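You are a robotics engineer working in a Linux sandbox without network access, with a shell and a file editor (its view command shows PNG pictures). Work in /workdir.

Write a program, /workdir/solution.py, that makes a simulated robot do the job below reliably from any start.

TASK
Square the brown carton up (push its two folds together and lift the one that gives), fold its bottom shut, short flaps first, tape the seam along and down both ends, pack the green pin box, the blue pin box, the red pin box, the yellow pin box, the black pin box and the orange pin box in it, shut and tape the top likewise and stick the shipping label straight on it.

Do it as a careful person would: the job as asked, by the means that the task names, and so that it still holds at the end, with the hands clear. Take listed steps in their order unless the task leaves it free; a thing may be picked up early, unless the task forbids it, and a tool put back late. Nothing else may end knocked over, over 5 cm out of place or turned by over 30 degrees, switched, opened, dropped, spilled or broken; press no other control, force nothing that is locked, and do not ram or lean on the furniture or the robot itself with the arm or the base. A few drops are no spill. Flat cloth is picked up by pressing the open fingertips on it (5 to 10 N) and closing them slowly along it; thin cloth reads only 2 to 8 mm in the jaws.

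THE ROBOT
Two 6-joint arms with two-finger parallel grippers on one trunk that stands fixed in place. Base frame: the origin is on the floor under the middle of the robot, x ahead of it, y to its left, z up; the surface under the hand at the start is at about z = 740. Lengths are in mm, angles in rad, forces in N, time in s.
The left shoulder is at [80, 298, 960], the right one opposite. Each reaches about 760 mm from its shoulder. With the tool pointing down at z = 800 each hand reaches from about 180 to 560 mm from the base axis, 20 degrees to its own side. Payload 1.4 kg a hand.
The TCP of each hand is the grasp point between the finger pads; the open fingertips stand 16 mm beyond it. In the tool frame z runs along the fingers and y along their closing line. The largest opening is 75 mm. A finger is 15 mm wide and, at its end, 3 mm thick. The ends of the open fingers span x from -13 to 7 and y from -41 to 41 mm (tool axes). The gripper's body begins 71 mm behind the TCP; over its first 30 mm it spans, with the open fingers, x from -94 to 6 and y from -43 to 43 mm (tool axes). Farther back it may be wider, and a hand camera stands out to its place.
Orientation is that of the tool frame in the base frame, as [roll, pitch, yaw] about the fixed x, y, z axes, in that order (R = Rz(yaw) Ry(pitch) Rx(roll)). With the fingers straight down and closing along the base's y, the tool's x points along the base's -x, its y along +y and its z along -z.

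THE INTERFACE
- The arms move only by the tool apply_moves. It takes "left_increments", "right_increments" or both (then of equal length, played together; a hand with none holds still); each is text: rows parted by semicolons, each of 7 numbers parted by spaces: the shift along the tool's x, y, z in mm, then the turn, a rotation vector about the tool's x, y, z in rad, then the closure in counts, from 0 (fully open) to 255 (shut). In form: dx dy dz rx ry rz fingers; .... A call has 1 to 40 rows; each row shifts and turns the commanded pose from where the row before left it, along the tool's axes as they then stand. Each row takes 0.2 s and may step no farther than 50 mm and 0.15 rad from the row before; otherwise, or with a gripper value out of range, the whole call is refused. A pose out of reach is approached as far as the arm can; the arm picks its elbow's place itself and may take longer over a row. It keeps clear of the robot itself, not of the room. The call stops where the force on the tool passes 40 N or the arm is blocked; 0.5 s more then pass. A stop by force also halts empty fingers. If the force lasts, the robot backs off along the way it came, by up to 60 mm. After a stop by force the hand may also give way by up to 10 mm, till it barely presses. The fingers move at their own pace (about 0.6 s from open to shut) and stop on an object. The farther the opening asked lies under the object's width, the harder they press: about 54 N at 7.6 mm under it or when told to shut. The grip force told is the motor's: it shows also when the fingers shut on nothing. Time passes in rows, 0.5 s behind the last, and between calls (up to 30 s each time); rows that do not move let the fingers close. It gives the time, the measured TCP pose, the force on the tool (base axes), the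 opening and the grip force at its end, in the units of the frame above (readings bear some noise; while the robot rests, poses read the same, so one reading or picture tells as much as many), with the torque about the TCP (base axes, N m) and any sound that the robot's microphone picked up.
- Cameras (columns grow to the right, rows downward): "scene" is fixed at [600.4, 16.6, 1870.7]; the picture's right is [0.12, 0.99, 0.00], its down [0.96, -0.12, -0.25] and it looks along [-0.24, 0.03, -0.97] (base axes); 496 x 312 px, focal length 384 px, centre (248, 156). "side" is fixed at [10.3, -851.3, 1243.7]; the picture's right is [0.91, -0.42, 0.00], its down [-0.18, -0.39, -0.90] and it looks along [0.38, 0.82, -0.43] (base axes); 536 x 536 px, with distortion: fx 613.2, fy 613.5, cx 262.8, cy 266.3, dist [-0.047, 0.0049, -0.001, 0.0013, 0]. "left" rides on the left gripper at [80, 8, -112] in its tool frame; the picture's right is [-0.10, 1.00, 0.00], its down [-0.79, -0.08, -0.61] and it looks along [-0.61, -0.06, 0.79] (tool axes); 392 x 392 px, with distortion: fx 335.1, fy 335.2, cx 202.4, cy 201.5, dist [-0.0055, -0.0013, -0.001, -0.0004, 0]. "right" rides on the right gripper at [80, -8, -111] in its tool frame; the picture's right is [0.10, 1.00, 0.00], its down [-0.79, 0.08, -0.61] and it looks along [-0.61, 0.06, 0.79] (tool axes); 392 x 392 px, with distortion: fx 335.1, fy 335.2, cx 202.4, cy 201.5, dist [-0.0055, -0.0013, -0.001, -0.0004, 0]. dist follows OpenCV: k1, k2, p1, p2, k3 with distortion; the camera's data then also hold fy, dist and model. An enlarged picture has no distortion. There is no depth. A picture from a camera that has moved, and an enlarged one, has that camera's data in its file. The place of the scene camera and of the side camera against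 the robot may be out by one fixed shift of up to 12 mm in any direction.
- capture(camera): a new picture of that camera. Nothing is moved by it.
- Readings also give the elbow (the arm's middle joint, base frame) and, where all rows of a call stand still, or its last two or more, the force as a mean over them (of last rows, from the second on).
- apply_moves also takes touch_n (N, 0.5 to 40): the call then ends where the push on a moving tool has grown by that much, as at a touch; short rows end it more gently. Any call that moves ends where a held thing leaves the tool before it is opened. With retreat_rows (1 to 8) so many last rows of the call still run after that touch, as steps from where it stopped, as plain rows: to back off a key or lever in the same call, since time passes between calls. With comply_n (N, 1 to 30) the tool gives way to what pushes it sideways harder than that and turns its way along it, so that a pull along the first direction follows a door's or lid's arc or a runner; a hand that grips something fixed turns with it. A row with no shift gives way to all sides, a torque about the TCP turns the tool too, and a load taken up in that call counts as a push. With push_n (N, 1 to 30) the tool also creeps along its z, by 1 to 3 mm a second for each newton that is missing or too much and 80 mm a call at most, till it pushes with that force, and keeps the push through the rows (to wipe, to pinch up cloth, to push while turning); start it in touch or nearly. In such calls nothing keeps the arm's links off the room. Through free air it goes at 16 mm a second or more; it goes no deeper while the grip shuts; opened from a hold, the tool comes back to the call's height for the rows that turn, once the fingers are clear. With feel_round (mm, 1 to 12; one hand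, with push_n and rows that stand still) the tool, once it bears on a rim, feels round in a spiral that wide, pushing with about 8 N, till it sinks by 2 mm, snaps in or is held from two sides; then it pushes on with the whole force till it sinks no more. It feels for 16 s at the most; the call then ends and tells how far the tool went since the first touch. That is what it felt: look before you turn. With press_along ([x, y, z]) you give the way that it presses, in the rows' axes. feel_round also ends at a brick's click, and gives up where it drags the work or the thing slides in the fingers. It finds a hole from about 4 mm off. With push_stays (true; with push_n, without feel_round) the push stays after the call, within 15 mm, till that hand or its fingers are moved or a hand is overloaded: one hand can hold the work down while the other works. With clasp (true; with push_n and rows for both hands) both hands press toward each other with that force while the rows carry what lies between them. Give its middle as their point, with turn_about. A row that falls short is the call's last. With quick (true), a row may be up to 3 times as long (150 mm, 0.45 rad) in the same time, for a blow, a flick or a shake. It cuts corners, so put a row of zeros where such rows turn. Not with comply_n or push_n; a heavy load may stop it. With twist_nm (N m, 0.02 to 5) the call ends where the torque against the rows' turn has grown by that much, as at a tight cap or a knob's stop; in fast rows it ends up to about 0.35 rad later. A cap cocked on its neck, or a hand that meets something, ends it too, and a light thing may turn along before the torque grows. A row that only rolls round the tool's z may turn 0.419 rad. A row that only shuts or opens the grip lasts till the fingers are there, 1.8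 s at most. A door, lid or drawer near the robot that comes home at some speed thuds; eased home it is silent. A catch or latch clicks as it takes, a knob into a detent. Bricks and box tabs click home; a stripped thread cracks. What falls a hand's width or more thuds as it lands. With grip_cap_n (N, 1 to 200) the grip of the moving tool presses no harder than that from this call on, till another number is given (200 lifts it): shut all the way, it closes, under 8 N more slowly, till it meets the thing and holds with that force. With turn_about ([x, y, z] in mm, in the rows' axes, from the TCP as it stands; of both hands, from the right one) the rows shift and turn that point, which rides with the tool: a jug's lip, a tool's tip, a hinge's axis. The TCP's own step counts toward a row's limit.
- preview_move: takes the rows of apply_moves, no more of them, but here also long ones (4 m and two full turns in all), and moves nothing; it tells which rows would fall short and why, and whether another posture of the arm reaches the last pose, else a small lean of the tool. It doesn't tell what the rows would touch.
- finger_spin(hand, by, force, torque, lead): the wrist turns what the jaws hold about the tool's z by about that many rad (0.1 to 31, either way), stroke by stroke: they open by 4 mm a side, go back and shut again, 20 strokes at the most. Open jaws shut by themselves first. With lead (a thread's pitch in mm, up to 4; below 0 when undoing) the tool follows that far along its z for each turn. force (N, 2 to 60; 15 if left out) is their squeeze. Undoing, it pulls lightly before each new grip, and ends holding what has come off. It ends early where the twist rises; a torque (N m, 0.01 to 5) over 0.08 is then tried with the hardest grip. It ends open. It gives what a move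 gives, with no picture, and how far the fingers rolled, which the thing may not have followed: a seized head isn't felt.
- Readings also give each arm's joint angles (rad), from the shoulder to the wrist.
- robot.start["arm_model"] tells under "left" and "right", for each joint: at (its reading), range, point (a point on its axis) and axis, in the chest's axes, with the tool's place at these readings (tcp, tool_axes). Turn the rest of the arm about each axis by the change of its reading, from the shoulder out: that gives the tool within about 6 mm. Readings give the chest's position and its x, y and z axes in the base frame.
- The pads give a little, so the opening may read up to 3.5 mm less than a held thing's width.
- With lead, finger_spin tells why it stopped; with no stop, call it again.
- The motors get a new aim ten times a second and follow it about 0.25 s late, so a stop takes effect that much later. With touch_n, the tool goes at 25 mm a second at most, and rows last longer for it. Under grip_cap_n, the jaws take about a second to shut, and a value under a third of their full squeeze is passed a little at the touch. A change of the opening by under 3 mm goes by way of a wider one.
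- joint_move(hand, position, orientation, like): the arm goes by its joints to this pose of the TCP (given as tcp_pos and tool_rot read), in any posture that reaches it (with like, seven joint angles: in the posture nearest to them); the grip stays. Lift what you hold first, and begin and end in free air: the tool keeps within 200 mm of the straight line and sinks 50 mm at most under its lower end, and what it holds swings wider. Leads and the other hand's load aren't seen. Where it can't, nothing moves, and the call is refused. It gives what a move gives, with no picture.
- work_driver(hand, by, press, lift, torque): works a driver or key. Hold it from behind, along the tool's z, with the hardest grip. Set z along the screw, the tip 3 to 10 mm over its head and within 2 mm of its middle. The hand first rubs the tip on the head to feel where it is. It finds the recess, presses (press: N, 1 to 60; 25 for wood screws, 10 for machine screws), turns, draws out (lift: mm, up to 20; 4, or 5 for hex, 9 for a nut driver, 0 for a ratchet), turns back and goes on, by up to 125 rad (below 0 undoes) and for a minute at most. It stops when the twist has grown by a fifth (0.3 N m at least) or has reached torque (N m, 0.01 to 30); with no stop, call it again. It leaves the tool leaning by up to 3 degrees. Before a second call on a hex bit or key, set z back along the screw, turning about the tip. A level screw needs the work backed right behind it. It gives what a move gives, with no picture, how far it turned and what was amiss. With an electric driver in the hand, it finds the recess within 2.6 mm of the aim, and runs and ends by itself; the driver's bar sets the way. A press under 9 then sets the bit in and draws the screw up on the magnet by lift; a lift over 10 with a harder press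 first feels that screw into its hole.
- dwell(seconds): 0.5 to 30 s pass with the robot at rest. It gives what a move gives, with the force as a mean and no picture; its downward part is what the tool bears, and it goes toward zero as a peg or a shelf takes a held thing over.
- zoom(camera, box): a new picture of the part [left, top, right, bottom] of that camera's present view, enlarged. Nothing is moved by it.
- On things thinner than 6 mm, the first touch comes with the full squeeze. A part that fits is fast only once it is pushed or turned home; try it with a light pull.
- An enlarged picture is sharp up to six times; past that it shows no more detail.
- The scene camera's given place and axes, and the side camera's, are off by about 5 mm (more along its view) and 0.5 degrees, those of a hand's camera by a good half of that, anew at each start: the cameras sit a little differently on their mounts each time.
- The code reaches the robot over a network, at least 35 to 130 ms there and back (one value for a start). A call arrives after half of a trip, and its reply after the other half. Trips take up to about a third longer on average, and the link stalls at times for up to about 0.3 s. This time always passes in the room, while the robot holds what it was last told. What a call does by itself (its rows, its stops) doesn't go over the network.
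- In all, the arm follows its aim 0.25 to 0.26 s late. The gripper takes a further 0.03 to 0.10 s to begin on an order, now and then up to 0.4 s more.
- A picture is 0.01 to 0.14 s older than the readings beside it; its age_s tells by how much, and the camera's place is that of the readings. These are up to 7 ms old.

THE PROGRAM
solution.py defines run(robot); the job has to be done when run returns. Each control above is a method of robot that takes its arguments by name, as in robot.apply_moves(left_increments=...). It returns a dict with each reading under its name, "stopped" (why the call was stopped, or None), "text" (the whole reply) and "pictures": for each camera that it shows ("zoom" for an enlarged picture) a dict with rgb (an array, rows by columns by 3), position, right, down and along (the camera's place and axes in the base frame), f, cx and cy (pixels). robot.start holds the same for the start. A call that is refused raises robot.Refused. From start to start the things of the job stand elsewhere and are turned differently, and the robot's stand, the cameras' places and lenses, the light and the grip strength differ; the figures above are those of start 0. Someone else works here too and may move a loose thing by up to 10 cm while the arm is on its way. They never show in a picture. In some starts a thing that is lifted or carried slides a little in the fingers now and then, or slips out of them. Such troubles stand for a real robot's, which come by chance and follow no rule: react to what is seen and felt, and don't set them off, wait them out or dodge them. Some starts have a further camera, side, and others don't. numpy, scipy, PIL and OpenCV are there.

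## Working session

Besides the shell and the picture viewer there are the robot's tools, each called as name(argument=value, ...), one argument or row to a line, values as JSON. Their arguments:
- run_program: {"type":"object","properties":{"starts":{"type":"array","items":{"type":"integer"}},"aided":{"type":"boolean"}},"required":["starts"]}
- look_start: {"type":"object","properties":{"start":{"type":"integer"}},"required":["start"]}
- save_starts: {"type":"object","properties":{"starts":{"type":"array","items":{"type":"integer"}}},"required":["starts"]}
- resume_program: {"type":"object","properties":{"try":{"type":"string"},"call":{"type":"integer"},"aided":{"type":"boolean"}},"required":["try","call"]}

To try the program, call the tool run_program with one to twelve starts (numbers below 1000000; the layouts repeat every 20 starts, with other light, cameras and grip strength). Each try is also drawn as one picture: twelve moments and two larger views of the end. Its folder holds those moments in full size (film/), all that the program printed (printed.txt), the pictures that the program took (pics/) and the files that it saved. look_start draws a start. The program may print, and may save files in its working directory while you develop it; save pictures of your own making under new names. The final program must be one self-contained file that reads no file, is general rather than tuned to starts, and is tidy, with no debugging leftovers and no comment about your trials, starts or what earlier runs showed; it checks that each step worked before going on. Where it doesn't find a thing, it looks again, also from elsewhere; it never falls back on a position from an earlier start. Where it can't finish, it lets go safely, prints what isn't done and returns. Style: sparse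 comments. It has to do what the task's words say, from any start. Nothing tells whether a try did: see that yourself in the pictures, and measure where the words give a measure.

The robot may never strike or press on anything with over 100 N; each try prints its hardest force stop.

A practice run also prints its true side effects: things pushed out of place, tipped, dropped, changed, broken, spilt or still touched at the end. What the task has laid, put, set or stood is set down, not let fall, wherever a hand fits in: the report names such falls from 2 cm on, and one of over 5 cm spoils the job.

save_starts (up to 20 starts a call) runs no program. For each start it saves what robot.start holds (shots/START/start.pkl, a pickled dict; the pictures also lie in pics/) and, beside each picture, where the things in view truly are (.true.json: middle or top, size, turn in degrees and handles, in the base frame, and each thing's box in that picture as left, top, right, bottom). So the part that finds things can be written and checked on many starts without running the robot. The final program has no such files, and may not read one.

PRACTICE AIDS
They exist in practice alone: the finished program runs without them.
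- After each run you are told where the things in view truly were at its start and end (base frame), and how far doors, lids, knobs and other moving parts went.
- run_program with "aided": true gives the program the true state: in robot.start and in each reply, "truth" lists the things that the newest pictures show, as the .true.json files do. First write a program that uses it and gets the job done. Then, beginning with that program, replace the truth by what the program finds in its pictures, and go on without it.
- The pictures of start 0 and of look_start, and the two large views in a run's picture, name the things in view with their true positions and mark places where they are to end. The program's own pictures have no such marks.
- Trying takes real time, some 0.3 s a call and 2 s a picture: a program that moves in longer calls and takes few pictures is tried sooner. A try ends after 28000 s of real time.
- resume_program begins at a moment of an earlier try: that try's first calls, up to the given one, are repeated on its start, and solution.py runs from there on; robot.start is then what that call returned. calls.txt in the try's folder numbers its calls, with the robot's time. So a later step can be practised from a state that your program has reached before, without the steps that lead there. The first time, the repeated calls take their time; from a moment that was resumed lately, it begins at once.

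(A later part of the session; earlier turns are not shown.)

View /workdir/tmp/m.png

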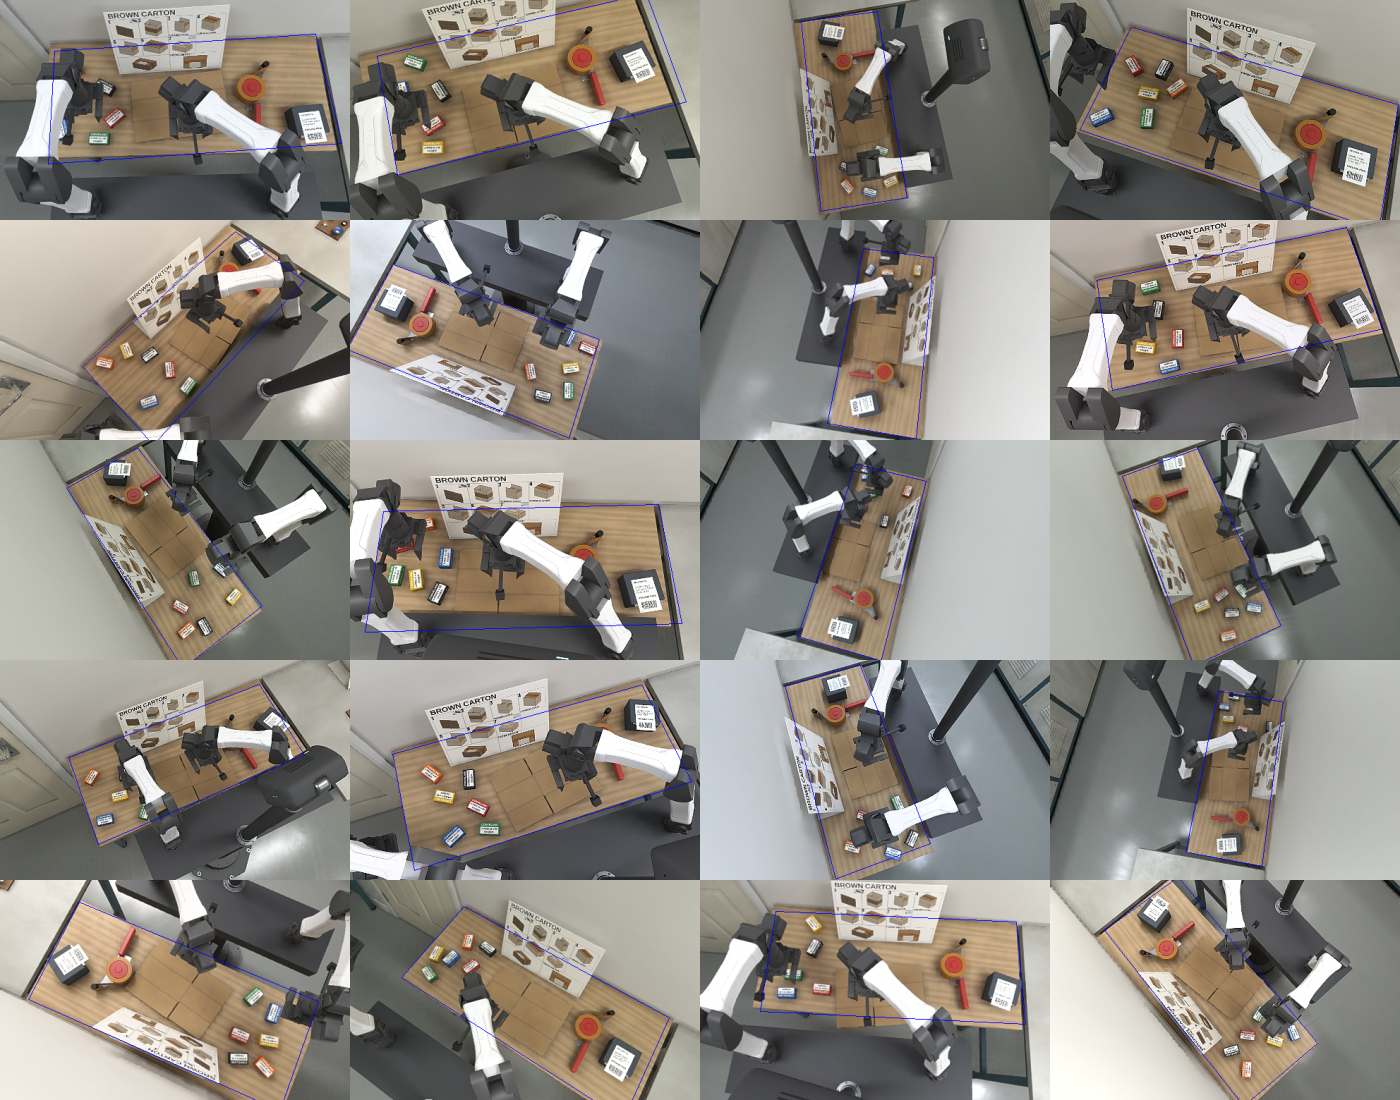

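```bash
cd /workdir; ls; wc -l src/*.py; cat stub_all.py; cat tmp/tb.py
```

```text
all20.sh
bak
build.py
dev.py
dev0.py
dry.py
ed.py
errs.sh
mont.py
old
pics
runs
shots
show.sh
solution.py
src
start0
stub_all.py
t_17.py
t_ba.py
t_ba2.py
t_blk.py
t_body.py
t_body2.py
t_body3.py
t_body4.py
t_body5.py
t_br.py
t_cal.py
t_cam.py
t_d.py
t_find.py
t_fit.py
t_g.py
t_h3.py
t_kin.py
t_l.py
t_lay.py
t_lay2.py
t_lay20.py
t_loc.py
t_loc2.py
t_loc3.py
t_mast.py
t_nf.py
t_p.py
t_pin.py
t_q.py
t_reach.py
t_reach2.py
t_reach3.py
t_reach4.py
t_sv.py
t_tum.py
t_views.py
t_w.py
t_ws.py
t_x.py
tmp
   185 src/a_kin.py
   372 src/b_motion.py
   193 src/c_vision.py
   287 src/d_find.py
   132 src/e_sight.py
   202 src/f_gun.py
   691 src/g_carton.py
   157 src/h_tape.py
   254 src/i_pack.py
   131 src/j_label.py
    22 src/z_run.py
  2626 total
exec(open('/workdir/dev.py').read())
ALL=['calibrate','park_gun','clear_work_spot','square','stand_inverted','fold_bottom_shorts','seal_bottom','stand_upright','pack','seal_top','ready_label','stick_label','return_gun']
def run(robot):
    stages(robot,Labelling,ALL,pics=('ended','wiped'),truths=('carried','near90','gripped','put','far80'),quiet=('way',),cks=('shut',))
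exec(open('dev.py').read())
import glob
ims=[]
for k in range(20):
    f=[f for f in sorted(glob.glob('runs/0[56]*/ck_calibrate.pkl')) if int(f.split('start')[1].split('/')[0])%20==k][-1]
    j=load(Labelling,None,f[5:-4])
    E=[(-345,100,y,y,0) for y in (-560,560)]+[(-345,-345,-560,560,0)]
    t0=time.time();s,T=fit_edges([j.scene],E,j.leaflet@level(0,-40,0),150,spread_of(1,1),4.0)
    rgb,seen=j.scene.plan(j.leaflet@level(-120,0,0),(200,800),5);rgb=rgb/white_of(j.scene)
    w=np.where(abs(np.log((rgb[...,0]+.02)/(rgb[...,2]+.02))-.47)<.25,1,-1)*seen
    c=(np.convolve(w.sum(0),np.ones(225),'same').argmax()-160)*5
    print(k,fmt(s),fmt(inv(j.leaflet)@T),c,fmt(time.time()-t0))
    im=j.scene.rgb.copy();cv2.polylines(im,[j.scene.pixels(at(j.leaflet,[[-345,c-560,0],[-345,c+560,0],[130,c+560,0],[130,c-560,0]])).astype(np.int32)],True,(0,0,255),1);ims.append(cv2.resize(im,(350,220),interpolation=cv2.INTER_AREA))
Image.fromarray(np.vstack([np.hstack(ims[i:i+4]) for i in range(0,20,4)])).save('tmp/m.png')
```

```bash
cd /workdir; cat src/e_sight.py src/z_run.py
```

```text
GUN_BALLS = np.array([[-285, 33, 0, 18], [-255, 33, 0, 18], [-225, 33, 0, 18], [-195, 33, 0, 18], [-106, 58, 0, 56],
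                      [-60, 20, 0, 30], [-150, 45, 0, 30], [-25, 10, 0, 26], [0, 0, 0, 22]], float)


GUN_PLAN = np.array([[a, 33, -5, 12] for a in range(-285, -150, 20)] + [[-106, 58, -15, 55], [-150, 45, -15, 15], [-60, 15, -15, 20],
                     [-25, 15, -15, 20], [0, 0, -15, 13]], float)


def gun_blocks(gun):
    return [block(gun, -297, -160, 21, 45, -29, 16), block(gun, -165, -50, 4, 114, -29, 29),
            block(gun, -60, 13, -13, 40, -29, 29)]


def flat_blocks(flat):
    return [block(flat, -128, 128, -272, 112, 0, 12)]


class Sight(Motion):
    def __init__(self, robot):
        super().__init__(robot)
        picture = robot.start["pictures"]["scene"]
        self.scene = View(picture, camera_pose(picture))
        self.leaflet = self.gun = self.gun_home = self.label = self.carton = self.carried = None
        self.boxes, self.packed, self.lid_seen, self.crowded = {}, [], True, False

    def hand_view(self, arm, box=(0, 0, 392, 392)):
        picture = self.robot.zoom(camera=arm.name, box=[int(v) for v in box])["pictures"]["zoom"]
        view = View(picture, arm.now @ arm.mount, arm)
        half = arm.gap / 2
        for s in (-1, 1):
            finger = [[9, s * (half - 1), 19], [9, s * (half + 5), 19], [9, s * (half + 14), -20],
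                      [9, s * (half + 50), -75], [9, s * (half - 2), -75], [-16, s * (half - 2), 19],
                      [-55, s * (half - 2), -55], [-16, s * (half + 5), 19]]
            outline = cv2.convexHull(view.pixels(at(arm.now, finger)).astype(np.int32))
            cv2.fillConvexPoly(view.free, outline, 0)
        view.free[max(0, int(view.centre[1] + 0.42 * view.f)):] = 0
        view.hide(self.other(arm).balls()[4:])
        return view

    def scene_view(self, middle, reach):
        """Enlarges the scene camera's picture round a point."""
        corners = self.scene.pixels([middle + reach * rz(a)[:, 0] for a in rad(np.arange(0, 360, 45))])
        size = self.scene.rgb.shape[1::-1]
        low, high = np.clip(corners.min(0), 0, np.subtract(size, 40)), np.clip(corners.max(0) + 1, 40, size)
        picture = self.robot.zoom(camera="scene", box=[int(v) for v in (*low, *high)])["pictures"]["zoom"]
        view = View(picture, self.scene.T)
        for arm in (self.L, self.R):
            view.hide(arm.balls())
        return view

    def view_from(self, arm, target, distance, tilts=(10, 25, 40, 55)):
        """Takes a picture of a place from as steeply above it as the arm can."""
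        near = arm.ik(arm.aim)
        bearing = math.atan2(target[1] + 300 * arm.side, target[0] - 60)

        def posed(option):
            tilt, swing, roll = rad(option)
            frame = pose(rz(bearing + swing) @ ry(-tilt) @ rz(roll) @ axes(-Z, Y), target)
            return frame @ pose(None, -distance * Z) @ pose(rx(-0.22)) @ inv(arm.mount)

        def worth(option, floor):
            T = posed(option)
            cost = option[0] / 60 + 0.15 * abs(arm.ik(T) - near).max()
            return min(0.7, self.ease(arm, [T], (), (floor + cost) / 3)) * 3 - cost

        option, _ = best_of(itertools.product(tilts, (0, -35, 35), (0, -45, 45, -90, 90)), worth)
        arm.fingers = 0
        self.travel({arm: posed(option)})
        return self.hand_view(arm)

    def calibrate(self):
        """Looks over the table with all three cameras, and fits the robot's model to the pictures."""
        L, R = self.L, self.R
        self.park(L, R)
        views = [self.scene_view(vec(*middle), reach) for middle, reach in
                 (((430, 310, 760), 290), ((590, 0, 860), 270), ((370, -60, 750), 300), ((400, -430, 780), 270))]
        for left, right in zip(TOUR["left"], TOUR["right"]):
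            self.travel({L: np.array(left), R: np.array(right)})
            views += [self.hand_view(L), self.hand_view(R)]
            if right[0] > 1:
                views.insert(4, self.scene_view(vec(400, -480, 780), 300))
        bundle = Bundle(views, (L, R))
        if len(bundle.points) < 30:
            raise Failed("the cameras' pictures could not be matched")
        for arm, x in ((L, bundle.x), (R, bundle.x[15:])):
            arm.offset, arm.shift, arm.last = x[:6], bundle.shift(arm.side)[0], None
            arm.mount = arm.nominal_mount @ pose(rot(x[6:9]), x[9:12])
        for view in views + [self.scene]:
            view.T = bundle.camera(view)[0]
        self.survey(views, bundle.points)

    def survey(self, views, points):
        left = [view for view in views if view.side < 0]
        self.leaflet = find_leaflet(points, views[1:2])
        self.blocks["leaflet"] = [block(self.leaflet @ pose(ry(LEAFLET_LEAN)), -2, 70, -214, 214, 0, 310),
                                  block(self.leaflet, 0, 136, -214, 214, 0, 60)]
        self.blocks["wall"] = [block(self.leaflet, 130, 300, -1000, 1000, -100, 1000)]
        for view in views[:1] + left:
            if len(self.boxes) < len(COLOURS):
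                for name, (_, box) in find_boxes(view, self.on_table(-130, 350), (260, 260)).items():
                    self.set_box(name, self.boxes.get(name, box))
        self.set_gun(self.seek("tape gun", find_gun, self.on_table(-130, -350), (230, 200), views[4:2:-1]))
        self.set_label(self.seek("label", find_label, self.on_table(-160, -490), (230, 180), views[4:2:-1]))
        self.carton = find_flat(views[2:3], level(*self.on_table(-190, 40), TABLE), 130)[1]
        self.blocks["carton"] = flat_blocks(self.carton)

    def seek(self, name, find, middle, half, views):
        """Looks for a thing on the right in these views, then with the right hand from above."""
        places = ([*(middle[:2] + shift), TABLE + 50] for shift in ((0, 0), (-90, 0), (90, 0), (0, 90), (0, -90)))
        for view in itertools.chain(views, (self.view_from(self.R, vec(*place), 340) for place in places)):
            found = find(view, middle, half)
            if found is not None:
                return found
        raise Failed(f"the {name} was not found")

    def on_table(self, x, y):
        """A place on the table, from the foot of the leaflet."""
        return at(self.leaflet, [x, y, 0])[:2]

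    def set_box(self, name, box):
        half = size_of(box) / 2
        self.boxes[name], self.blocks[name] = box, [(shifted(box, -half[2] * Z), half)]

    def set_gun(self, gun):
        self.gun, self.blocks["gun"] = gun, gun_blocks(gun)

    def set_label(self, label):
        self.label = label
        self.blocks["feeder"] = [block(label, -60, 60, -34, 86, -75, 0)]
        self.blocks["label"] = [block(label, -38, 38, -57, 57, -75, 1)]


def run(robot):
    job = Labelling(robot)
    steps = [("look over the table", job.calibrate), ("lay the tape gun ready", job.park_gun),
             ("make room for the carton", job.clear_work_spot), ("square the carton up", job.square),
             ("stand it bottom up", job.stand_inverted), ("fold the bottom's short flaps", job.fold_bottom_shorts),
             ("shut and tape the bottom", job.seal_bottom), ("stand the carton upright", job.stand_upright),
             ("pack the pin boxes", job.pack), ("shut and tape the top", job.seal_top),
             ("turn the carton for the label", job.ready_label), ("stick the label on", job.stick_label)]
    for k, (_, step) in enumerate(steps):
        try:
            step()
        except (Failed, robot.Refused) as trouble:
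            print(f"Stopped: {trouble}. Not done: {'; '.join(name for name, _ in steps[k:])}.")
            job.withdraw(job.R, job.L)
            break
    try:
        job.return_gun()
    except (Failed, robot.Refused) as trouble:
        print(f"Stopped: {trouble}. Not done: put the tape gun back.")
    job.withdraw(job.R, job.L)
```

```bash
cd /workdir; cat src/f_gun.py
```

```text
GUN_WEIGHT, GUN_MIDDLE, HANDLE_WIDTH = 4.8, vec(-125, 45, 0), 21.5


def gun_grasp(tilt, way, back=0.0):
    """The tool in the gun's frame; way is +1 with the camera toward the nose, -1 toward the handle's end."""
    return pose(axes(ry(-rad(tilt)) @ -Z, way * X), [-188 + 2 * way - back, 33.3, -2])


PLAIN_GRASPS = [gun_grasp(tilt, -1) for tilt in (25, 16, 35)]
SLIDING_GRASPS = [gun_grasp(tilt, -1, 18 - 1.3 * tilt) for tilt in (0, -8, -16)]


def outline(frame, x0, x1, y0, y1, z=15.0):
    """Points along the sides of an oblong, as balls."""
    corners = [(x0, y0), (x1, y0), (x1, y1), (x0, y1), (x0, y0)]
    points = np.vstack([np.linspace(a, b, 12) for a, b in zip(corners, corners[1:])])
    return placed(frame, np.c_[points, np.tile([z, 0], (len(points), 1))])


class Layout(Sight):
    """Chooses where on the table each step is done."""

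    def inside_table(self, points):
        x, y, _ = at(inv(self.leaflet), points).T
        return min(x.min() + 335, y.min() + 575, 510 - y.max())

    def from_boxes(self, balls):
        return outside(balls, [b for name in COLOURS for b in self.blocks.get(name, [])] + [MAST])

    def squaring_spot(self, slack=0.0):
        """Where the flat carton should lie, with room for the hands at its folds."""
        here = self.carton

        def worth(F, _):
            fold = np.vstack([outline(F, -128, 128, 60, 112), outline(F, -20, 60, 112, 135)])
            right = at(F, -286 * Y)
            lacks = [self.from_boxes(outline(F, -128, 128, -272, 112)) - 25, self.from_boxes(fold) - 42,
                     outside(outline(F, -128, 128, -272, 112, 5), self.blocks["leaflet"]) - 8,
                     F[0, 3] - 305, right[0] - np.interp(right[1], [-450, -300], [345, 305]), (440 - F[0, 3]) / 2,
                     self.inside_table(at(F, [[-40, -110, 0], [-40, 110, 0]])), (F[0, 3] - F[1, 3] - 275) / 3]
            far, turn = gap_between(F, here)
            return np.minimum(lacks, 0).sum() - 0.05 * far - 10 * turn - slack * (F is not here)

        return best_of([here] + [level(here[0, 3] + x, here[1, 3] + y, TABLE, yaw_of(here) * k) for k in (1, 0.5, 0)
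                                 for x in range(-40, 101, 10) for y in range(-90, 21, 10)], worth)[0]

    def plan_spots(self):
        """Where the carton is shut and taped (the gun must clear the mast), turned over, and packed."""
        foot = self.leaflet[0, 3]
        x = np.clip(380, foot - 230, foot - 134)
        y, yaw = (np.interp(x, [337, 355, 380, 420], a) for a in ([-160, -145, -110, -80], [29, 33, 39, 47]))
        self.work_spot = level(x, y, TABLE, rad(yaw))
        self.taping_grasp = gun_grasp(np.interp(x, [337, 380], [8, 20]), 1)
        self.standing_spot = level(np.clip(335, foot - 243, foot - 150), -40, TABLE)
        x = np.clip(330, foot - 220, foot - 150)
        self.middle_spot = level(x, -40, TABLE)
        across = math.sqrt(438 ** 2 - (x - 60) ** 2)
        self.packing_spot = level(x, 300 - across, TABLE, math.atan2(x - 60, across))

    def parking_spot(self, flat):
        """A place for the gun, out of the way and turned so that the hand can take it either way round."""
        things = self.things(("table", "gun")) + flat_blocks(flat)
        fold = [block(flat, -40, 70, -300, -270, 0, 200)]
        carton = [block(self.work_spot, -83, 83, -113, 113, 0, 200)]

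        def worth(G, floor):
            balls = placed(G, GUN_PLAN)
            values = [(outside(balls, things) - 4) / 25, outside(balls, fold) / 25, outside(balls, carton) / 130,
                      (self.inside_table(at(G, [GUN_MIDDLE])) - 10) / 60]
            bonus = 0.1 * np.minimum(values, 1.5).sum()
            if min(1, *values) + bonus > floor:
                values.append(outside(self.R.balls(self.R.ik(G @ self.taping_grasp)), carton) / 80)
            for grasps in ([self.taping_grasp], PLAIN_GRASPS):
                if min(1, *values) + bonus > floor:
                    values.append(1.3 * self.grasp_for([G], grasps, floor / 1.3 - bonus)[1])
            return min(1, *values) + bonus

        options = [level(*self.on_table(x, y), TABLE + 29, rad(yaw)) @ pose(None, -GUN_MIDDLE)
                   for x in range(-320, 70, 20) for y in range(-560, -230, 20) for yaw in range(-135, 136, 10)]
        return best_of([G for G in options if self.R.margin(G @ self.taping_grasp) > 0.05], worth)[0]

    def handy_spot(self, G, shifts):
        """The place, these shifts from G, where the hand has most room over the gun's handle."""
        things = self.things(("table", "gun"))

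        def worth(place, floor):
            cost = gap_between(G, place)[0] / 200
            room = (outside(placed(place, GUN_PLAN), things) + 2) / 15
            return min(0.8, room, self.grasp_for([place], PLAIN_GRASPS, floor + cost)[1]) - cost

        self.R.fingers = counts(50)
        return best_of([G @ pose(None, [a, b, 0]) for a in shifts for b in (0, -12, 12)], worth)[0]

    def grasp_for(self, places, grasps, floor=-math.inf):
        return best_of(grasps, lambda H, best: self.ease(self.R, [shifted(G @ H, h * Z) for G in places for h in (0, 80)],
                                                         ("arm", "gun", "table"), max(best, floor)))


class Gun(Layout):
    def look_for_gun(self):
        middle = at(self.gun, [-140, 45, 0])
        self.park(self.R)
        self.set_gun(self.seek("tape gun", find_gun, middle, (230, 230), [self.scene_view(middle, 280)]))

    def grip_gun(self, grasps, bound_for=()):
        R = self.R
        looked_twice = False
        for _ in range(4):
            H, ease = self.grasp_for([self.gun, *bound_for], grasps)
            T, middle = self.gun @ H, at(self.gun, [-140, 45, 0])
            R.fingers = counts(50)
            self.travel({R: shifted(T, 80 * Z)})
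            self.move({R: shifted(T, 50 * Z)})
            self.settle(R)
            view, before = self.scene_view(middle, 280), self.gun
            self.note("above", ease, gun_stays(view, before), view)
            if gun_stays(view, before) or looked_twice:
                break
            self.look_for_gun()
            looked_twice = gap_between(before, self.gun)[0] < 8
        if self.gun_home is None:
            self.gun_home = self.gun
        need(not self.move({R: T}, step=15, touch_n=18), "the hand met something over the tape gun")
        self.settle(R, tries=2)
        self.grip(R, 0, grip_cap_n=200)
        need(self.holds(R, HANDLE_WIDTH), "the tape gun's handle was missed")
        return H

    def slide_gun(self):
        """Shifts the gun away from the robot, whose own body is in the hand's way."""
        R = self.R
        H = self.grip_gun(SLIDING_GRASPS)
        G = self.handy_spot(self.gun, (25, 35, 45, 55))
        R.push(2 * G[:3, 0])
        self.move({R: G @ H}, step=8, rest=2)
        R.push()
        self.let_go_gun(G, H)

    def take_gun(self, grasps, bound_for=()):
        R = self.R
        self.look_for_gun()
        R.fingers = counts(50)
        if grasps is PLAIN_GRASPS and self.grasp_for([self.gun], grasps)[1] < min(
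                0.4, self.grasp_for([self.gun], SLIDING_GRASPS)[1]):
            self.slide_gun()
            self.look_for_gun()
        H = self.grasp = self.grip_gun(grasps, bound_for)
        R.held, R.loads["weight"] = placed(inv(H), GUN_BALLS), (GUN_WEIGHT * Z, at(inv(H), GUN_MIDDLE))
        del self.blocks["gun"]
        self.move({R: shifted(self.gun @ H, 70 * Z)}, step=15)
        need(self.holds(R, HANDLE_WIDTH), "the tape gun slipped from the fingers")

    def lay_gun(self, G):
        R, T = self.R, G @ self.grasp
        self.travel({R: shifted(T, 70 * Z)})
        self.move({R: shifted(T, 25 * Z)})
        self.settle(R)
        self.move({R: T}, step=8)
        R.loads, R.held = {}, None
        self.let_go_gun(G, self.grasp)

    def let_go_gun(self, G, H):
        self.move({self.R: G @ H}, rest=2)
        self.set_gun(G)
        self.grip(self.R, 50)
        self.move({self.R: shifted(G @ H, 80 * Z)})

    def put_gun_down(self):
        """Lays the gun on its spot if it is still in the hand."""
        R = self.R
        for _ in range(3):
            if "gun" not in self.blocks and self.holds(R, HANDLE_WIDTH):
                succeeds(self.lay_gun, self.gun_spot)
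        if "gun" not in self.blocks:
            self.set_gun(level(*at(R.now @ inv(self.grasp), GUN_MIDDLE)[:2], TABLE + 29) @ pose(None, -GUN_MIDDLE))
            super().withdraw(R)

    def withdraw(self, *arms):
        R = self.R
        if R in arms and "gun" not in self.blocks:
            R.push()
            self.rise(R, 50)
            self.put_gun_down()
        super().withdraw(*arms)

    def move_gun(self, G):
        def step(_):
            self.take_gun(PLAIN_GRASPS, [G])
            self.lay_gun(G)
            self.look_for_gun()
            far, turn = gap_between(self.gun @ pose(None, GUN_MIDDLE), G @ pose(None, GUN_MIDDLE))
            self.note("gun", far, deg(turn))
            need(far < 20 and turn < 0.2, "the tape gun does not lie where it should")

        self.persist(step, 4)

    def park_gun(self):
        self.plan_spots()
        self.gun_spot = self.parking_spot(self.squaring_spot(6))
        self.move_gun(self.gun_spot)
```

```bash
cd /workdir; cat src/i_pack.py; cat dev.py
```

```text
BOX_WEIGHT = 2.3
# The fingertips' way into the carton (along, height, the hand's lean): gripper and camera only just pass the rim.
ENTRY = [(-5, 213, 20), (5, 125, 5), (6, 80, 0)]
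# A place in the carton: the grasp (lean, the box's middle from the fingers) and the rest of the way.
FAR = (18, -24), [(-13, 62, 0), (-24, 48, 8), (-39, 32, 18), (-41, 18, 18)]
NEAR = (4, 26), [(1, 60, 4), (1, 21, 4)]
UPPER = (0, 0), [(-12, 62, 0), (-9, 48, 0)]
UPPER_FAR = (18, 24), [(-13, 66, 0), (-25, 60, 8), (-39, 57, 18), (-40, 48, 18)]
ROW = [[FAR], [NEAR], [UPPER, UPPER_FAR]]


def box_grasp(lean, offset, sideways=0.0):
    """The tool in the frame of a box's lid; the camera is toward that frame's x."""
    return tip([-offset, 0, -19], rx(rad(sideways)) @ ry(rad(lean)) @ -Z, X)


def carrying_grasps(box):
    return [box_grasp(lean, offset, sideways) for sideways in (0, 12, -12, 22, -22) for offset in (0, 25, -25)
            for lean in (15, 0, 30, 45, -15) if abs(offset) < size_of(box)[0] / 2]


def box_balls(box):
    size = size_of(box)
    return np.array([[*(s * (size == 75) - size[2] / 2 * Z), 24] for s in (-18, 18)])


class Packing(Taping):
    def sees_lid(self, view, place, name):
        """Updates every box whose lid shows in the view."""
        found = find_boxes(view, place, (200, 200))
        for other, (_, box) in found.items():
            if other not in self.packed:
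                self.set_box(other, box)
        self.lid_seen = name in found
        return self.lid_seen

    def lid_shift(self, view, name):
        """The motion that takes a box's known place to where its lid shows, or None."""
        label = self.boxes[name] @ level(0, -6.5, 0)
        score, seen = fit_edges([view], BOX_EDGES, label, 14, spread_of(8, 2), 0.8)
        self.note("boxseen", score, inv(label) @ seen, view)
        return seen @ inv(label) if score > 0.4 else None

    def bare(self, view, name):
        """Leaves of a view only the open table and this box."""
        view.free &= view.shows([block(self.leaflet, -332, 125, -300, 508, -1, 0)])
        view.free &= ~view.shows(self.things(("table", "wall", name)) + [PLATFORM])
        return view

    def examine(self, name, spot):
        """Sees from two sides which face a box lies on."""
        steep, slant = (self.view_from(self.L, spot, 300, tilts) for tilts in ((10, 25, 40), (45, 55)))
        self.lid_seen = self.sees_lid(steep, spot, name) and self.lid_shift(slant, name) is not None
        if not self.lid_seen:
            score, box = fit_tumbled([self.bare(view, name) for view in (steep, slant)], name, spot)
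            self.note("tumbled", name, score, box, spot, [steep, slant])
            if score < 0.35:
                return False
            self.set_box(name, box)
        return True

    def look_for_box(self, name, closely=False):
        """Round its last place, then all over the table, and last in the carton."""
        places = [vec(*self.on_table(-130, y), TABLE + 30) for y in (350, 80)]
        if name in self.boxes:
            places.insert(0, self.boxes[name][:3, 3])
        for eye, place in itertools.product((None, self.L), places):
            view = self.look_at(place, 220, eye, 330)
            if self.sees_lid(view, place, name) and (not closely or self.in_carton(name)):
                return
            spot = self.boxes[name][:3, 3] if self.lid_seen else find_colour(self.bare(view, name), name)
            if spot is not None and self.examine(name, spot):
                return
        for eye in (None, self.L):
            view = self.look_at(at(self.carton, 60 * Z), 180, eye, 360)
            view.free &= view.shows([block(self.carton, -76, 76, -106, 106, 178, 179)])
            spot = find_colour(view, name)
            if spot is not None:
                return self.set_box(name, level(*spot))
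        raise Failed(f"the {name} pin box was not found")

    def look_at(self, place, reach, eye, distance):
        if eye:
            return self.view_from(eye, place, distance)
        self.park(self.L)
        return self.scene_view(place, reach)

    def in_carton(self, name):
        return outside(np.r_[self.boxes[name][:3, 3], 0][None], self.blocks["carton"]) < 5

    def pick_ease(self, name, box, H, floor=-math.inf):
        T = box @ H
        return self.ease(self.L, [T, shifted(T, 50 * Z)], ("arm", "table", name), floor)

    def pick_for(self, name, grasps):
        """The best of these grasps, with the box's frame turned to suit it, and its ease."""
        box = self.boxes[name]
        self.L.fingers = counts(size_of(box)[1] + 14)
        return best_of(itertools.product((box, box @ level(0, 0, 0, math.pi)), grasps),
                       lambda o, floor: self.pick_ease(name, *o, floor))

    def take_box(self, name, box, H):
        L, size = self.L, size_of(box)
        L.fingers = counts(size[1] + (16 if self.lid_seen else 22))
        self.travel({L: shifted(box @ H, 45 * Z)})
        self.settle(L)
        if self.lid_seen:
            shift = self.lid_shift(self.hand_view(L), name)
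            need(shift is not None, f"the {name} pin box is not where it was")
            box = shift @ box
        T = box @ H
        need(not self.move({L: [shifted(T, 28 * Z), T]}, step=15, touch_n=15), f"the hand met something over the {name} pin box")
        self.settle(L, tries=1)
        self.grip(L, 0)
        need(self.holds(L, size[1] + 2, 6.5), f"the {name} pin box was missed")
        self.blocks.pop(name, None)
        self.carried = name, box, H
        L.held, L.loads["weight"] = placed(inv(H), box_balls(box)), (BOX_WEIGHT * Z, at(inv(H), -size[2] / 2 * Z))
        self.move({L: shifted(T, 50 * Z)}, step=20)
        self.note("gripped", name, L.gap)
        need(self.holds(L, size[1] - 1), f"the {name} pin box slipped from the fingers")

    def let_go_box(self, play):
        L = self.L
        L.loads, L.held, self.carried = {}, None, None
        self.move({L: L.aim}, rest=1)
        self.grip(L, L.gap + play)

    def withdraw(self, *arms):
        """A box that is still in the hand goes back where it was; one that fell is sought under the hand."""
        L = self.L
        if L in arms and self.carried:
            name, box, H = self.carried
            if self.holds(L, size_of(box)[1] - 1):
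                self.rise(L, max(20, TABLE + 225 - L.now[2, 3]))
                succeeds(self.set_down, box @ H)
                self.set_box(name, box)
            else:
                self.boxes[name] = level(*L.now[:2, 3], TABLE + 30)
        self.carried = None
        super().withdraw(*arms)

    def set_down(self, T):
        L = self.L
        self.travel({L: shifted(T, 50 * Z)})
        self.move({L: shifted(T, 12 * Z)}, step=15)
        self.settle(L, tries=2)
        self.move({L: T}, step=5)
        self.let_go_box(15)
        self.move({L: shifted(T, 50 * Z)})

    def restage(self, name, grasps, then, turn=np.eye(4)):
        """Takes a box with one of the grasps to a free place that suits the grasp then; turn: the face to come on top."""
        (box, H), ease = self.pick_for(name, grasps)
        height = -2 * at(inv(turn), -size_of(box)[2] / 2 * Z)[2]
        others = self.things(("table", name)) + [block(self.packing_spot, -130, 130, -160, 160, 0, 200)]

        def worth(place, floor):
            value = min(1.0, (outside(placed(place, box_balls(place)), others) - 10) / 25,
                        self.inside_table(place[None, :3, 3]) / 50)
            for G in (inv(turn) @ H, then):
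                if value > floor:
                    value = min(value, self.pick_ease(name, place, G, floor))
            return value

        spots = [self.on_table(x, y) for y in range(480, 200, -35) for x in range(-290, 60, 35)]
        place, room = best_of([level(x, y, TABLE + height, math.atan2(300 - y, 60 - x) + rad(yaw))
                               for yaw in (0, 40, -40, 80, -80) for x, y in spots], worth)
        self.note("clasp", "restage", name, ease, room, place)
        self.take_box(name, box, H)
        self.set_down(place @ inv(turn) @ H)
        self.set_box(name, place)

    def clear_work_spot(self):
        zones = [block(self.packing_spot, -83, 83, -113, 113, 0, 200), block(self.middle_spot, -90, 90, -140, 140, 0, 200)]

        def step(name, attempt):
            self.look_for_box(name, attempt > 0)
            if outside(placed(self.boxes[name], box_balls(self.boxes[name])), zones) < 25:
                self.restage(name, carrying_grasps(self.boxes[name]), box_grasp(*NEAR[0]))

        for name, box in list(self.boxes.items()):
            if outside(placed(box, box_balls(box)), zones) < 25:
                self.persist(lambda attempt: step(name, attempt), 4)

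    def ready_box(self, name, grasps, closely):
        """Sees to it that a box lies flat where one of the grasps can take it, unless it is in the carton."""
        moved = False
        for _ in range(7):
            self.look_for_box(name, closely)
            box = self.boxes[name]
            length, _, height = size_of(box)
            if self.in_carton(name) or height == 30 and (moved or self.pick_for(name, grasps)[1] > 0.15):
                return
            if outside(placed(box, box_balls(box)), self.blocks["carton"]) < 70 and self.pick_for(
                    name, carrying_grasps(box))[1] < 0.05:
                self.draw_to(self.work_spot, UPRIGHT_OPEN)
            quarter = pose(ry(-math.pi / 2), [-length / 2, 0, -height / 2])
            turning = [quarter @ box_grasp(lean, -8) for lean in (45, 38)]
            if height > 30 and self.pick_for(name, turning)[1] > 0.1:
                self.restage(name, turning, grasps[0], quarter)
            else:
                self.restage(name, carrying_grasps(box), grasps[0] if height == 30 else turning[0])
            moved, closely = height == 30, not self.lid_seen
        raise Failed(f"the {name} pin box could not be laid flat")

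    def put_in(self, across, stations, tolerance):
        L = self.L
        way = [self.carton @ tip([across * np.interp(z, [80, 213], [1, 0.5]), v, z],
                                 ry(-across / 600) @ rx(-rad(lean)) @ -Z, Y) for v, z, lean in ENTRY + stations]
        self.travel({L: way[0]})
        self.settle(L)
        try:
            self.move({L: way[1:3]}, step=20)
            self.settle(L, tolerance=2.5, tries=1)
            self.move({L: way[3:]}, step=6, turn=0.05, touch_n=15)
            off = abs(at(inv(self.carton) @ way[-1], TIP) - L.where(self.carton))
            self.note("put", at(inv(self.carton) @ way[-1], TIP) - L.where(self.carton), L.force)
            need((off < tolerance).all(), "the pin box does not go into its place")
            if off[2] > 11:
                L.last = None
            self.let_go_box(7.5)
        finally:
            above = [T for T in way if T[2, 3] > L.now[2, 3] + 4]
            succeeds(self.move, {L: above[::-1] or way[:1]}, 20)

    def pack_box(self, name, rows, attempt):
        """rows: the places that are still free in each row of the carton, the next one first."""
        lower = max(map(len, rows.values())) > 1
        ready = [across for across, row in rows.items() if row and (len(row) > 1) == lower]
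        options = [(across, *way) for across in ([ready[attempt % len(ready)]] if attempt else ready) for way in rows[across][0]]
        grasps = [box_grasp(*o[1]) for o in options]
        self.ready_box(name, grasps, attempt > 0)
        if self.in_carton(name):
            across = min(ready, key=lambda x: abs(x - at(inv(self.carton), self.boxes[name][:3, 3])[0]))
            self.blocks.pop(name)
            self.crowded = True
        else:
            self.draw_to(self.packing_spot, UPRIGHT_OPEN, 3)
            (box, H), _ = self.pick_for(name, grasps)
            across, _, stations = next(o for o, G in zip(options, grasps) if G is H)
            self.take_box(name, box, H)
            tolerance = vec(18, 28, 74 - stations[-1][1]) if self.crowded or attempt > 3 else vec(11, 11 if lower else 24, 11)
            self.put_in(across, stations, tolerance + attempt)
        del rows[across][0]
        self.packed.append(name)

    def pack(self):
        self.draw_to(self.packing_spot, UPRIGHT_OPEN)
        rows = {across: list(ROW) for across in (30, -30)}
        for name in COLOURS:
            self.persist(lambda attempt: self.pack_box(name, rows, attempt), 7)
# development harness: exec'd by the experiment solution.py
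import glob as _g, pickle, time, os, sys, traceback
for _f in sorted(_g.glob('/workdir/src/*.py')): exec(compile(open(_f).read(),_f,'exec'))
from PIL import Image
np.set_printoptions(precision=1,suppress=True,linewidth=200)
_log=open('log.txt','a') if '/runs/' in os.getcwd() else sys.stdout
def log(*a):
    print(*a,file=_log,flush=True)
class Counting:
    def __init__(s,robot,n=0):
        s.r=robot;s.n=n;s.start=robot.start;s.Refused=robot.Refused;s.t=robot.start.get('t',0);s.truth={};s.pics=0;s.note(robot.start)
    def note(s,r):
        s.last=r.get('truth') or []
        for t in s.last: s.truth[t['name']+(str([round(v/60) for v in t['centre']]) if t['name']=='pin box' else '')]=t
    def __getattr__(s,k):
        f=getattr(s.r,k)
        def g(**kw):
            s.n+=1
            r=f(**kw)
            s.t=r.get('t',s.t)
            if 'truth' in r: s.note(r)
            if r.get('stopped'): log('   STOP',s.n,r['stopped'][:70],r.get('left_force'),r.get('right_force'))
            h=[l for l in r['text'].split('\n') if l.startswith('heard') and set(l[7:].split(', '))!={'rip'}]
            if h: log('   SOUND',s.n,h)
            if 'short by' in r.get('text',''): log('   TEXT',s.n,[l for l in r['text'].split('\n') if 'short by' in l][0][:200])
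            return r
        return g
def plain(v):
    if isinstance(v,View): return ('VIEW',{**v.__dict__,'blurred':{},'flutes':None})
    if isinstance(v,list): return [plain(x) for x in v]
    if isinstance(v,dict): return {k:plain(x) for k,x in v.items()}
    return v
def unplain(v):
    if isinstance(v,tuple) and len(v)==2 and isinstance(v[0],str) and v[0]=='VIEW':
        o=View.__new__(View);o.__dict__.update(v[1],blurred={},flutes=None);return o
    if isinstance(v,list): return [unplain(x) for x in v]
    if isinstance(v,dict): return {k:unplain(x) for k,x in v.items()}
    return v
def save(j,name):
    d=plain({k:v for k,v in j.__dict__.items() if k not in('robot','L','R','reply')})
    pickle.dump((j.robot.n,d,j.L.__dict__,j.R.__dict__,j.robot.truth),open(f'ck_{name}.pkl','wb'));log('CHECKPOINT',name,'call',j.robot.n,'t',j.robot.t)
def load(cls,robot,path):
    n,d,l,r,truth=pickle.load(open('/workdir/runs/'+path+'.pkl','rb'))
    j=cls.__new__(cls);j.carried=None;j.lid_seen=True;j.crowded=False;j.taping_grasp=gun_grasp(20,1);j.__dict__.update(unplain(d))
    if robot is not None: j.robot=Counting(robot,n);j.reply=robot.start;j.robot.truth=truth
    else: j.truth=truth
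    j.L=Arm.__new__(Arm);j.L.__dict__.update(l);j.R=Arm.__new__(Arm);j.R.__dict__.update(r)
    return j
_k=[0]
def keep(rgb,name):
    _k[0]+=1;Image.fromarray(rgb).save(f's{_k[0]:02d}_{name}.png')
def shot(j,name,centre,size=250,cam='side'):
    if cam not in j.cams: cam='scene'
    p=j.cams[cam];c=at(inv(camera_pose(p)),centre);u=p['f']*c[:2]/c[2]+[p['cx'],p['cy']];h=p['f']*size/c[2]
    H,W=p['shape'][:2];hx=h*W/H
    r=j.robot.zoom(camera=cam,box=[int(max(0,u[0]-hx)),int(max(0,u[1]-h)),int(min(W,u[0]+hx)),int(min(H,u[1]+h))])
    keep(r['pictures']['zoom']['rgb'],name+'_'+cam);return r.get('truth')
def cams_of(robot): return {c:{**{k:v for k,v in p.items() if k!='rgb'},'shape':p['rgb'].shape} for c,p in robot.start['pictures'].items()}
def state(j,tag='',arms=None):
    log(tag,'n',j.robot.n,*[f"| {a.name[0]} now {a.now[:3,3]} aim-now {a.aim[:3,3]-a.now[:3,3]} dr {deg(rotvec(a.aim[:3,:3]@a.now[:3,:3].T))} F {a.force} gap {a.gap}" for a in arms or (j.L,j.R)])
def brief(T):
    s=[]
    for t in T or []:
        n=t['name'].replace('brown carton','C')
        if 'now' in t and (abs(t['now'])<3 or abs(t['now']-90)<(2 if 'wall' in n else 4)): continue
        if 'now' in t: s.append(f"{''.join(w[0] for w in n.split()[1:])}={t['now']:.0f}" if 'wall' not in n else f"{n.split()[1]}W={t['now']:.0f}")
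        elif n in('C','red tape gun'): s.append(f"{n[-3:]}{[int(v) for v in t['centre']]} yaw{t['yaw']:.0f} tilt{t['tilt']}")
    return ' '.join(sorted(s))
def fresh(robot,cls):
    j=cls(Counting(robot));j.cams=cams_of(robot);return j
def tget(T,name):
    return next((t for t in T or [] if t['name']==name or t['name']=='brown carton '+name),None)
def mg(arm,Ts): return np.round([arm.margin(T) for T in Ts],2).tolist()
def look2(j,n,c,size=220):
    T=shot(j,n,vec(*c),size);T2=j.robot.capture(camera='scene').get('truth') or [];T=list({t['name']:t for t in (T or [])+T2}.values());log(n,brief(T));return T
class Fake:
    def __init__(s,k): s.start=pickle.load(open(f'/workdir/shots/{k}/start.pkl','rb'))
def lay(cls,k):
    j=cls(Fake(k));j.__dict__.update(pickle.load(open(f'/workdir/tmp/lay{k}.pkl','rb')));return j
def plot(j,extra=(),title='',sc=.3):
    im=np.full((int(800*sc),int(1400*sc),3),255,np.uint8)
    px=lambda P:np.int32(np.c_[(750-P[:,1])*sc*1.0-10,(820-P[:,0])*sc])
    def draw(b,c):
        T,h=b;P=at(T,np.array([[sx*h[0],sy*h[1],0] for sx,sy in((1,1),(1,-1),(-1,-1),(-1,1))]));cv2.polylines(im,[px(P)],True,c,1,cv2.LINE_AA)
    draw(block(j.leaflet,-345,135,-590,520,0,0),(180,150,100));draw(PLATFORM,(128,128,128))
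    for n,bs in j.blocks.items():
        if n not in('table','wall'):
            for b in bs[n=='leaflet':]: draw(b,(0,0,0))
    for bs,c in extra:
        for b in bs: draw(b,c)
    cv2.putText(im,title,(3,12),0,.4,(0,0,200),1,cv2.LINE_AA);return Image.fromarray(im)
def fmt(v):
    if isinstance(v,np.ndarray) and v.shape==(4,4): return f'<{v[0,3]:.0f},{v[1,3]:.0f},{v[2,3]:.0f}|{deg(yaw_of(v)):.1f}>'
    if isinstance(v,np.ndarray): return '['+' '.join(f'{x:.1f}' for x in v.ravel())+']'
    if isinstance(v,(float,np.floating)): return f'{v:.2f}'
    if isinstance(v,(tuple,list)): return '('+','.join(map(fmt,v))+')'
    return str(v)
def drawn(view,edges,C):
    im=view.rgb.copy()
    for x0,x1,y0,y1,z,*_ in edges:
        p=(view.pixels(at(C,[[x0,y0,z],[x1,y1,z]]))*8).astype(int)
        for a in p: cv2.circle(im,tuple(map(int,a)),16,(0,0,255),-1,cv2.LINE_AA,3)
    return im
def devcls(cls,pics=(),truths=(),quiet=(),cks=()):
    class Dev(cls):
        def note(s,tag,*a):
            extra=''
            if tag=='tumbled':
                pickle.dump((plain(a[-1]),a[0],a[3],s.robot.last),open(f't_{s.robot.n}.pkl','wb'));a=a[:-1]
                extra=' '.join(f"box{[int(v) for v in t['centre']]}t{t['tilt']}y{t['yaw']:.0f}" for t in s.robot.last if t['name']=='pin box' and np.linalg.norm(np.subtract(t['centre'][:2],a[3][:2]))<60)
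            elif a and isinstance(a[-1],list) and isinstance(a[-2],View):
                pickle.dump((plain(a[-2]),a[-1],a[-3],s.carton,s.robot.last),open(f'v_{s.robot.n}.pkl','wb'))
                if tag in pics or '*' in pics: keep(drawn(a[-2],a[-1],a[-3]),tag)
                if tag=='locate' and max(a[1])<.3 and a[0]==0: keep(drawn(a[-2],a[-1],a[-3]),tag)
                a=a[:-2]+('from',s.carton);extra=brief(s.robot.last)
            elif a and isinstance(a[-1],View):
                pickle.dump((plain(a[-1]),s.L.__dict__,s.R.__dict__,getattr(s,'grasp',None),s.boxes,s.robot.last),open(f'h_{tag}_{s.robot.n}.pkl','wb'));a=a[:-1]
            elif tag=='failed':
                T=shot(s,tag,vec(380,0,800),480);keep(s.robot.capture(camera='scene')['pictures']['scene']['rgb'],tag)
                extra=brief(T)+' '+' '.join(f"box{[int(v) for v in t['centre']]}t{t['tilt']}" for t in s.robot.last if t['name']=='pin box')
            elif tag in pics or ('*' in pics and tag not in quiet):
                c=s.focus if getattr(s,'focus',None) is not None else (at(s.carton,[0,0,110]),260)
                T=shot(s,tag,*c);extra=brief(T)
            elif tag in truths: extra=brief(s.robot.capture(camera='scene').get('truth'))
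            elif tag=='flat': extra=brief([t for t in s.robot.last if 'now' not in t])
            if tag in cks: save(s,tag+str(s.robot.n))
            if tag not in quiet: log(f'{s.robot.t:.0f}s #{s.robot.n}',tag,*map(fmt,a),extra)
    return Dev
def stages(robot,cls,names,ck=None,**k):
    """runs stages; ck: 'NNN_start*/ck_x' of this start"""
    D=devcls(cls,**k)
    j=load(D,robot,ck) if ck else fresh(robot,D)
    try:
        for n in names:
            n,*a=n if isinstance(n,tuple) else (n,)
            if callable(n): n(j,*a);n=n.__name__
            else: getattr(j,n)(*a)
            save(j,n+''.join(map(str,a)))
    except Failed as e: log('GAVE UP in',n,e);j.note('failed','end')
    except Exception: log(traceback.format_exc()[-900:])
    return j
```

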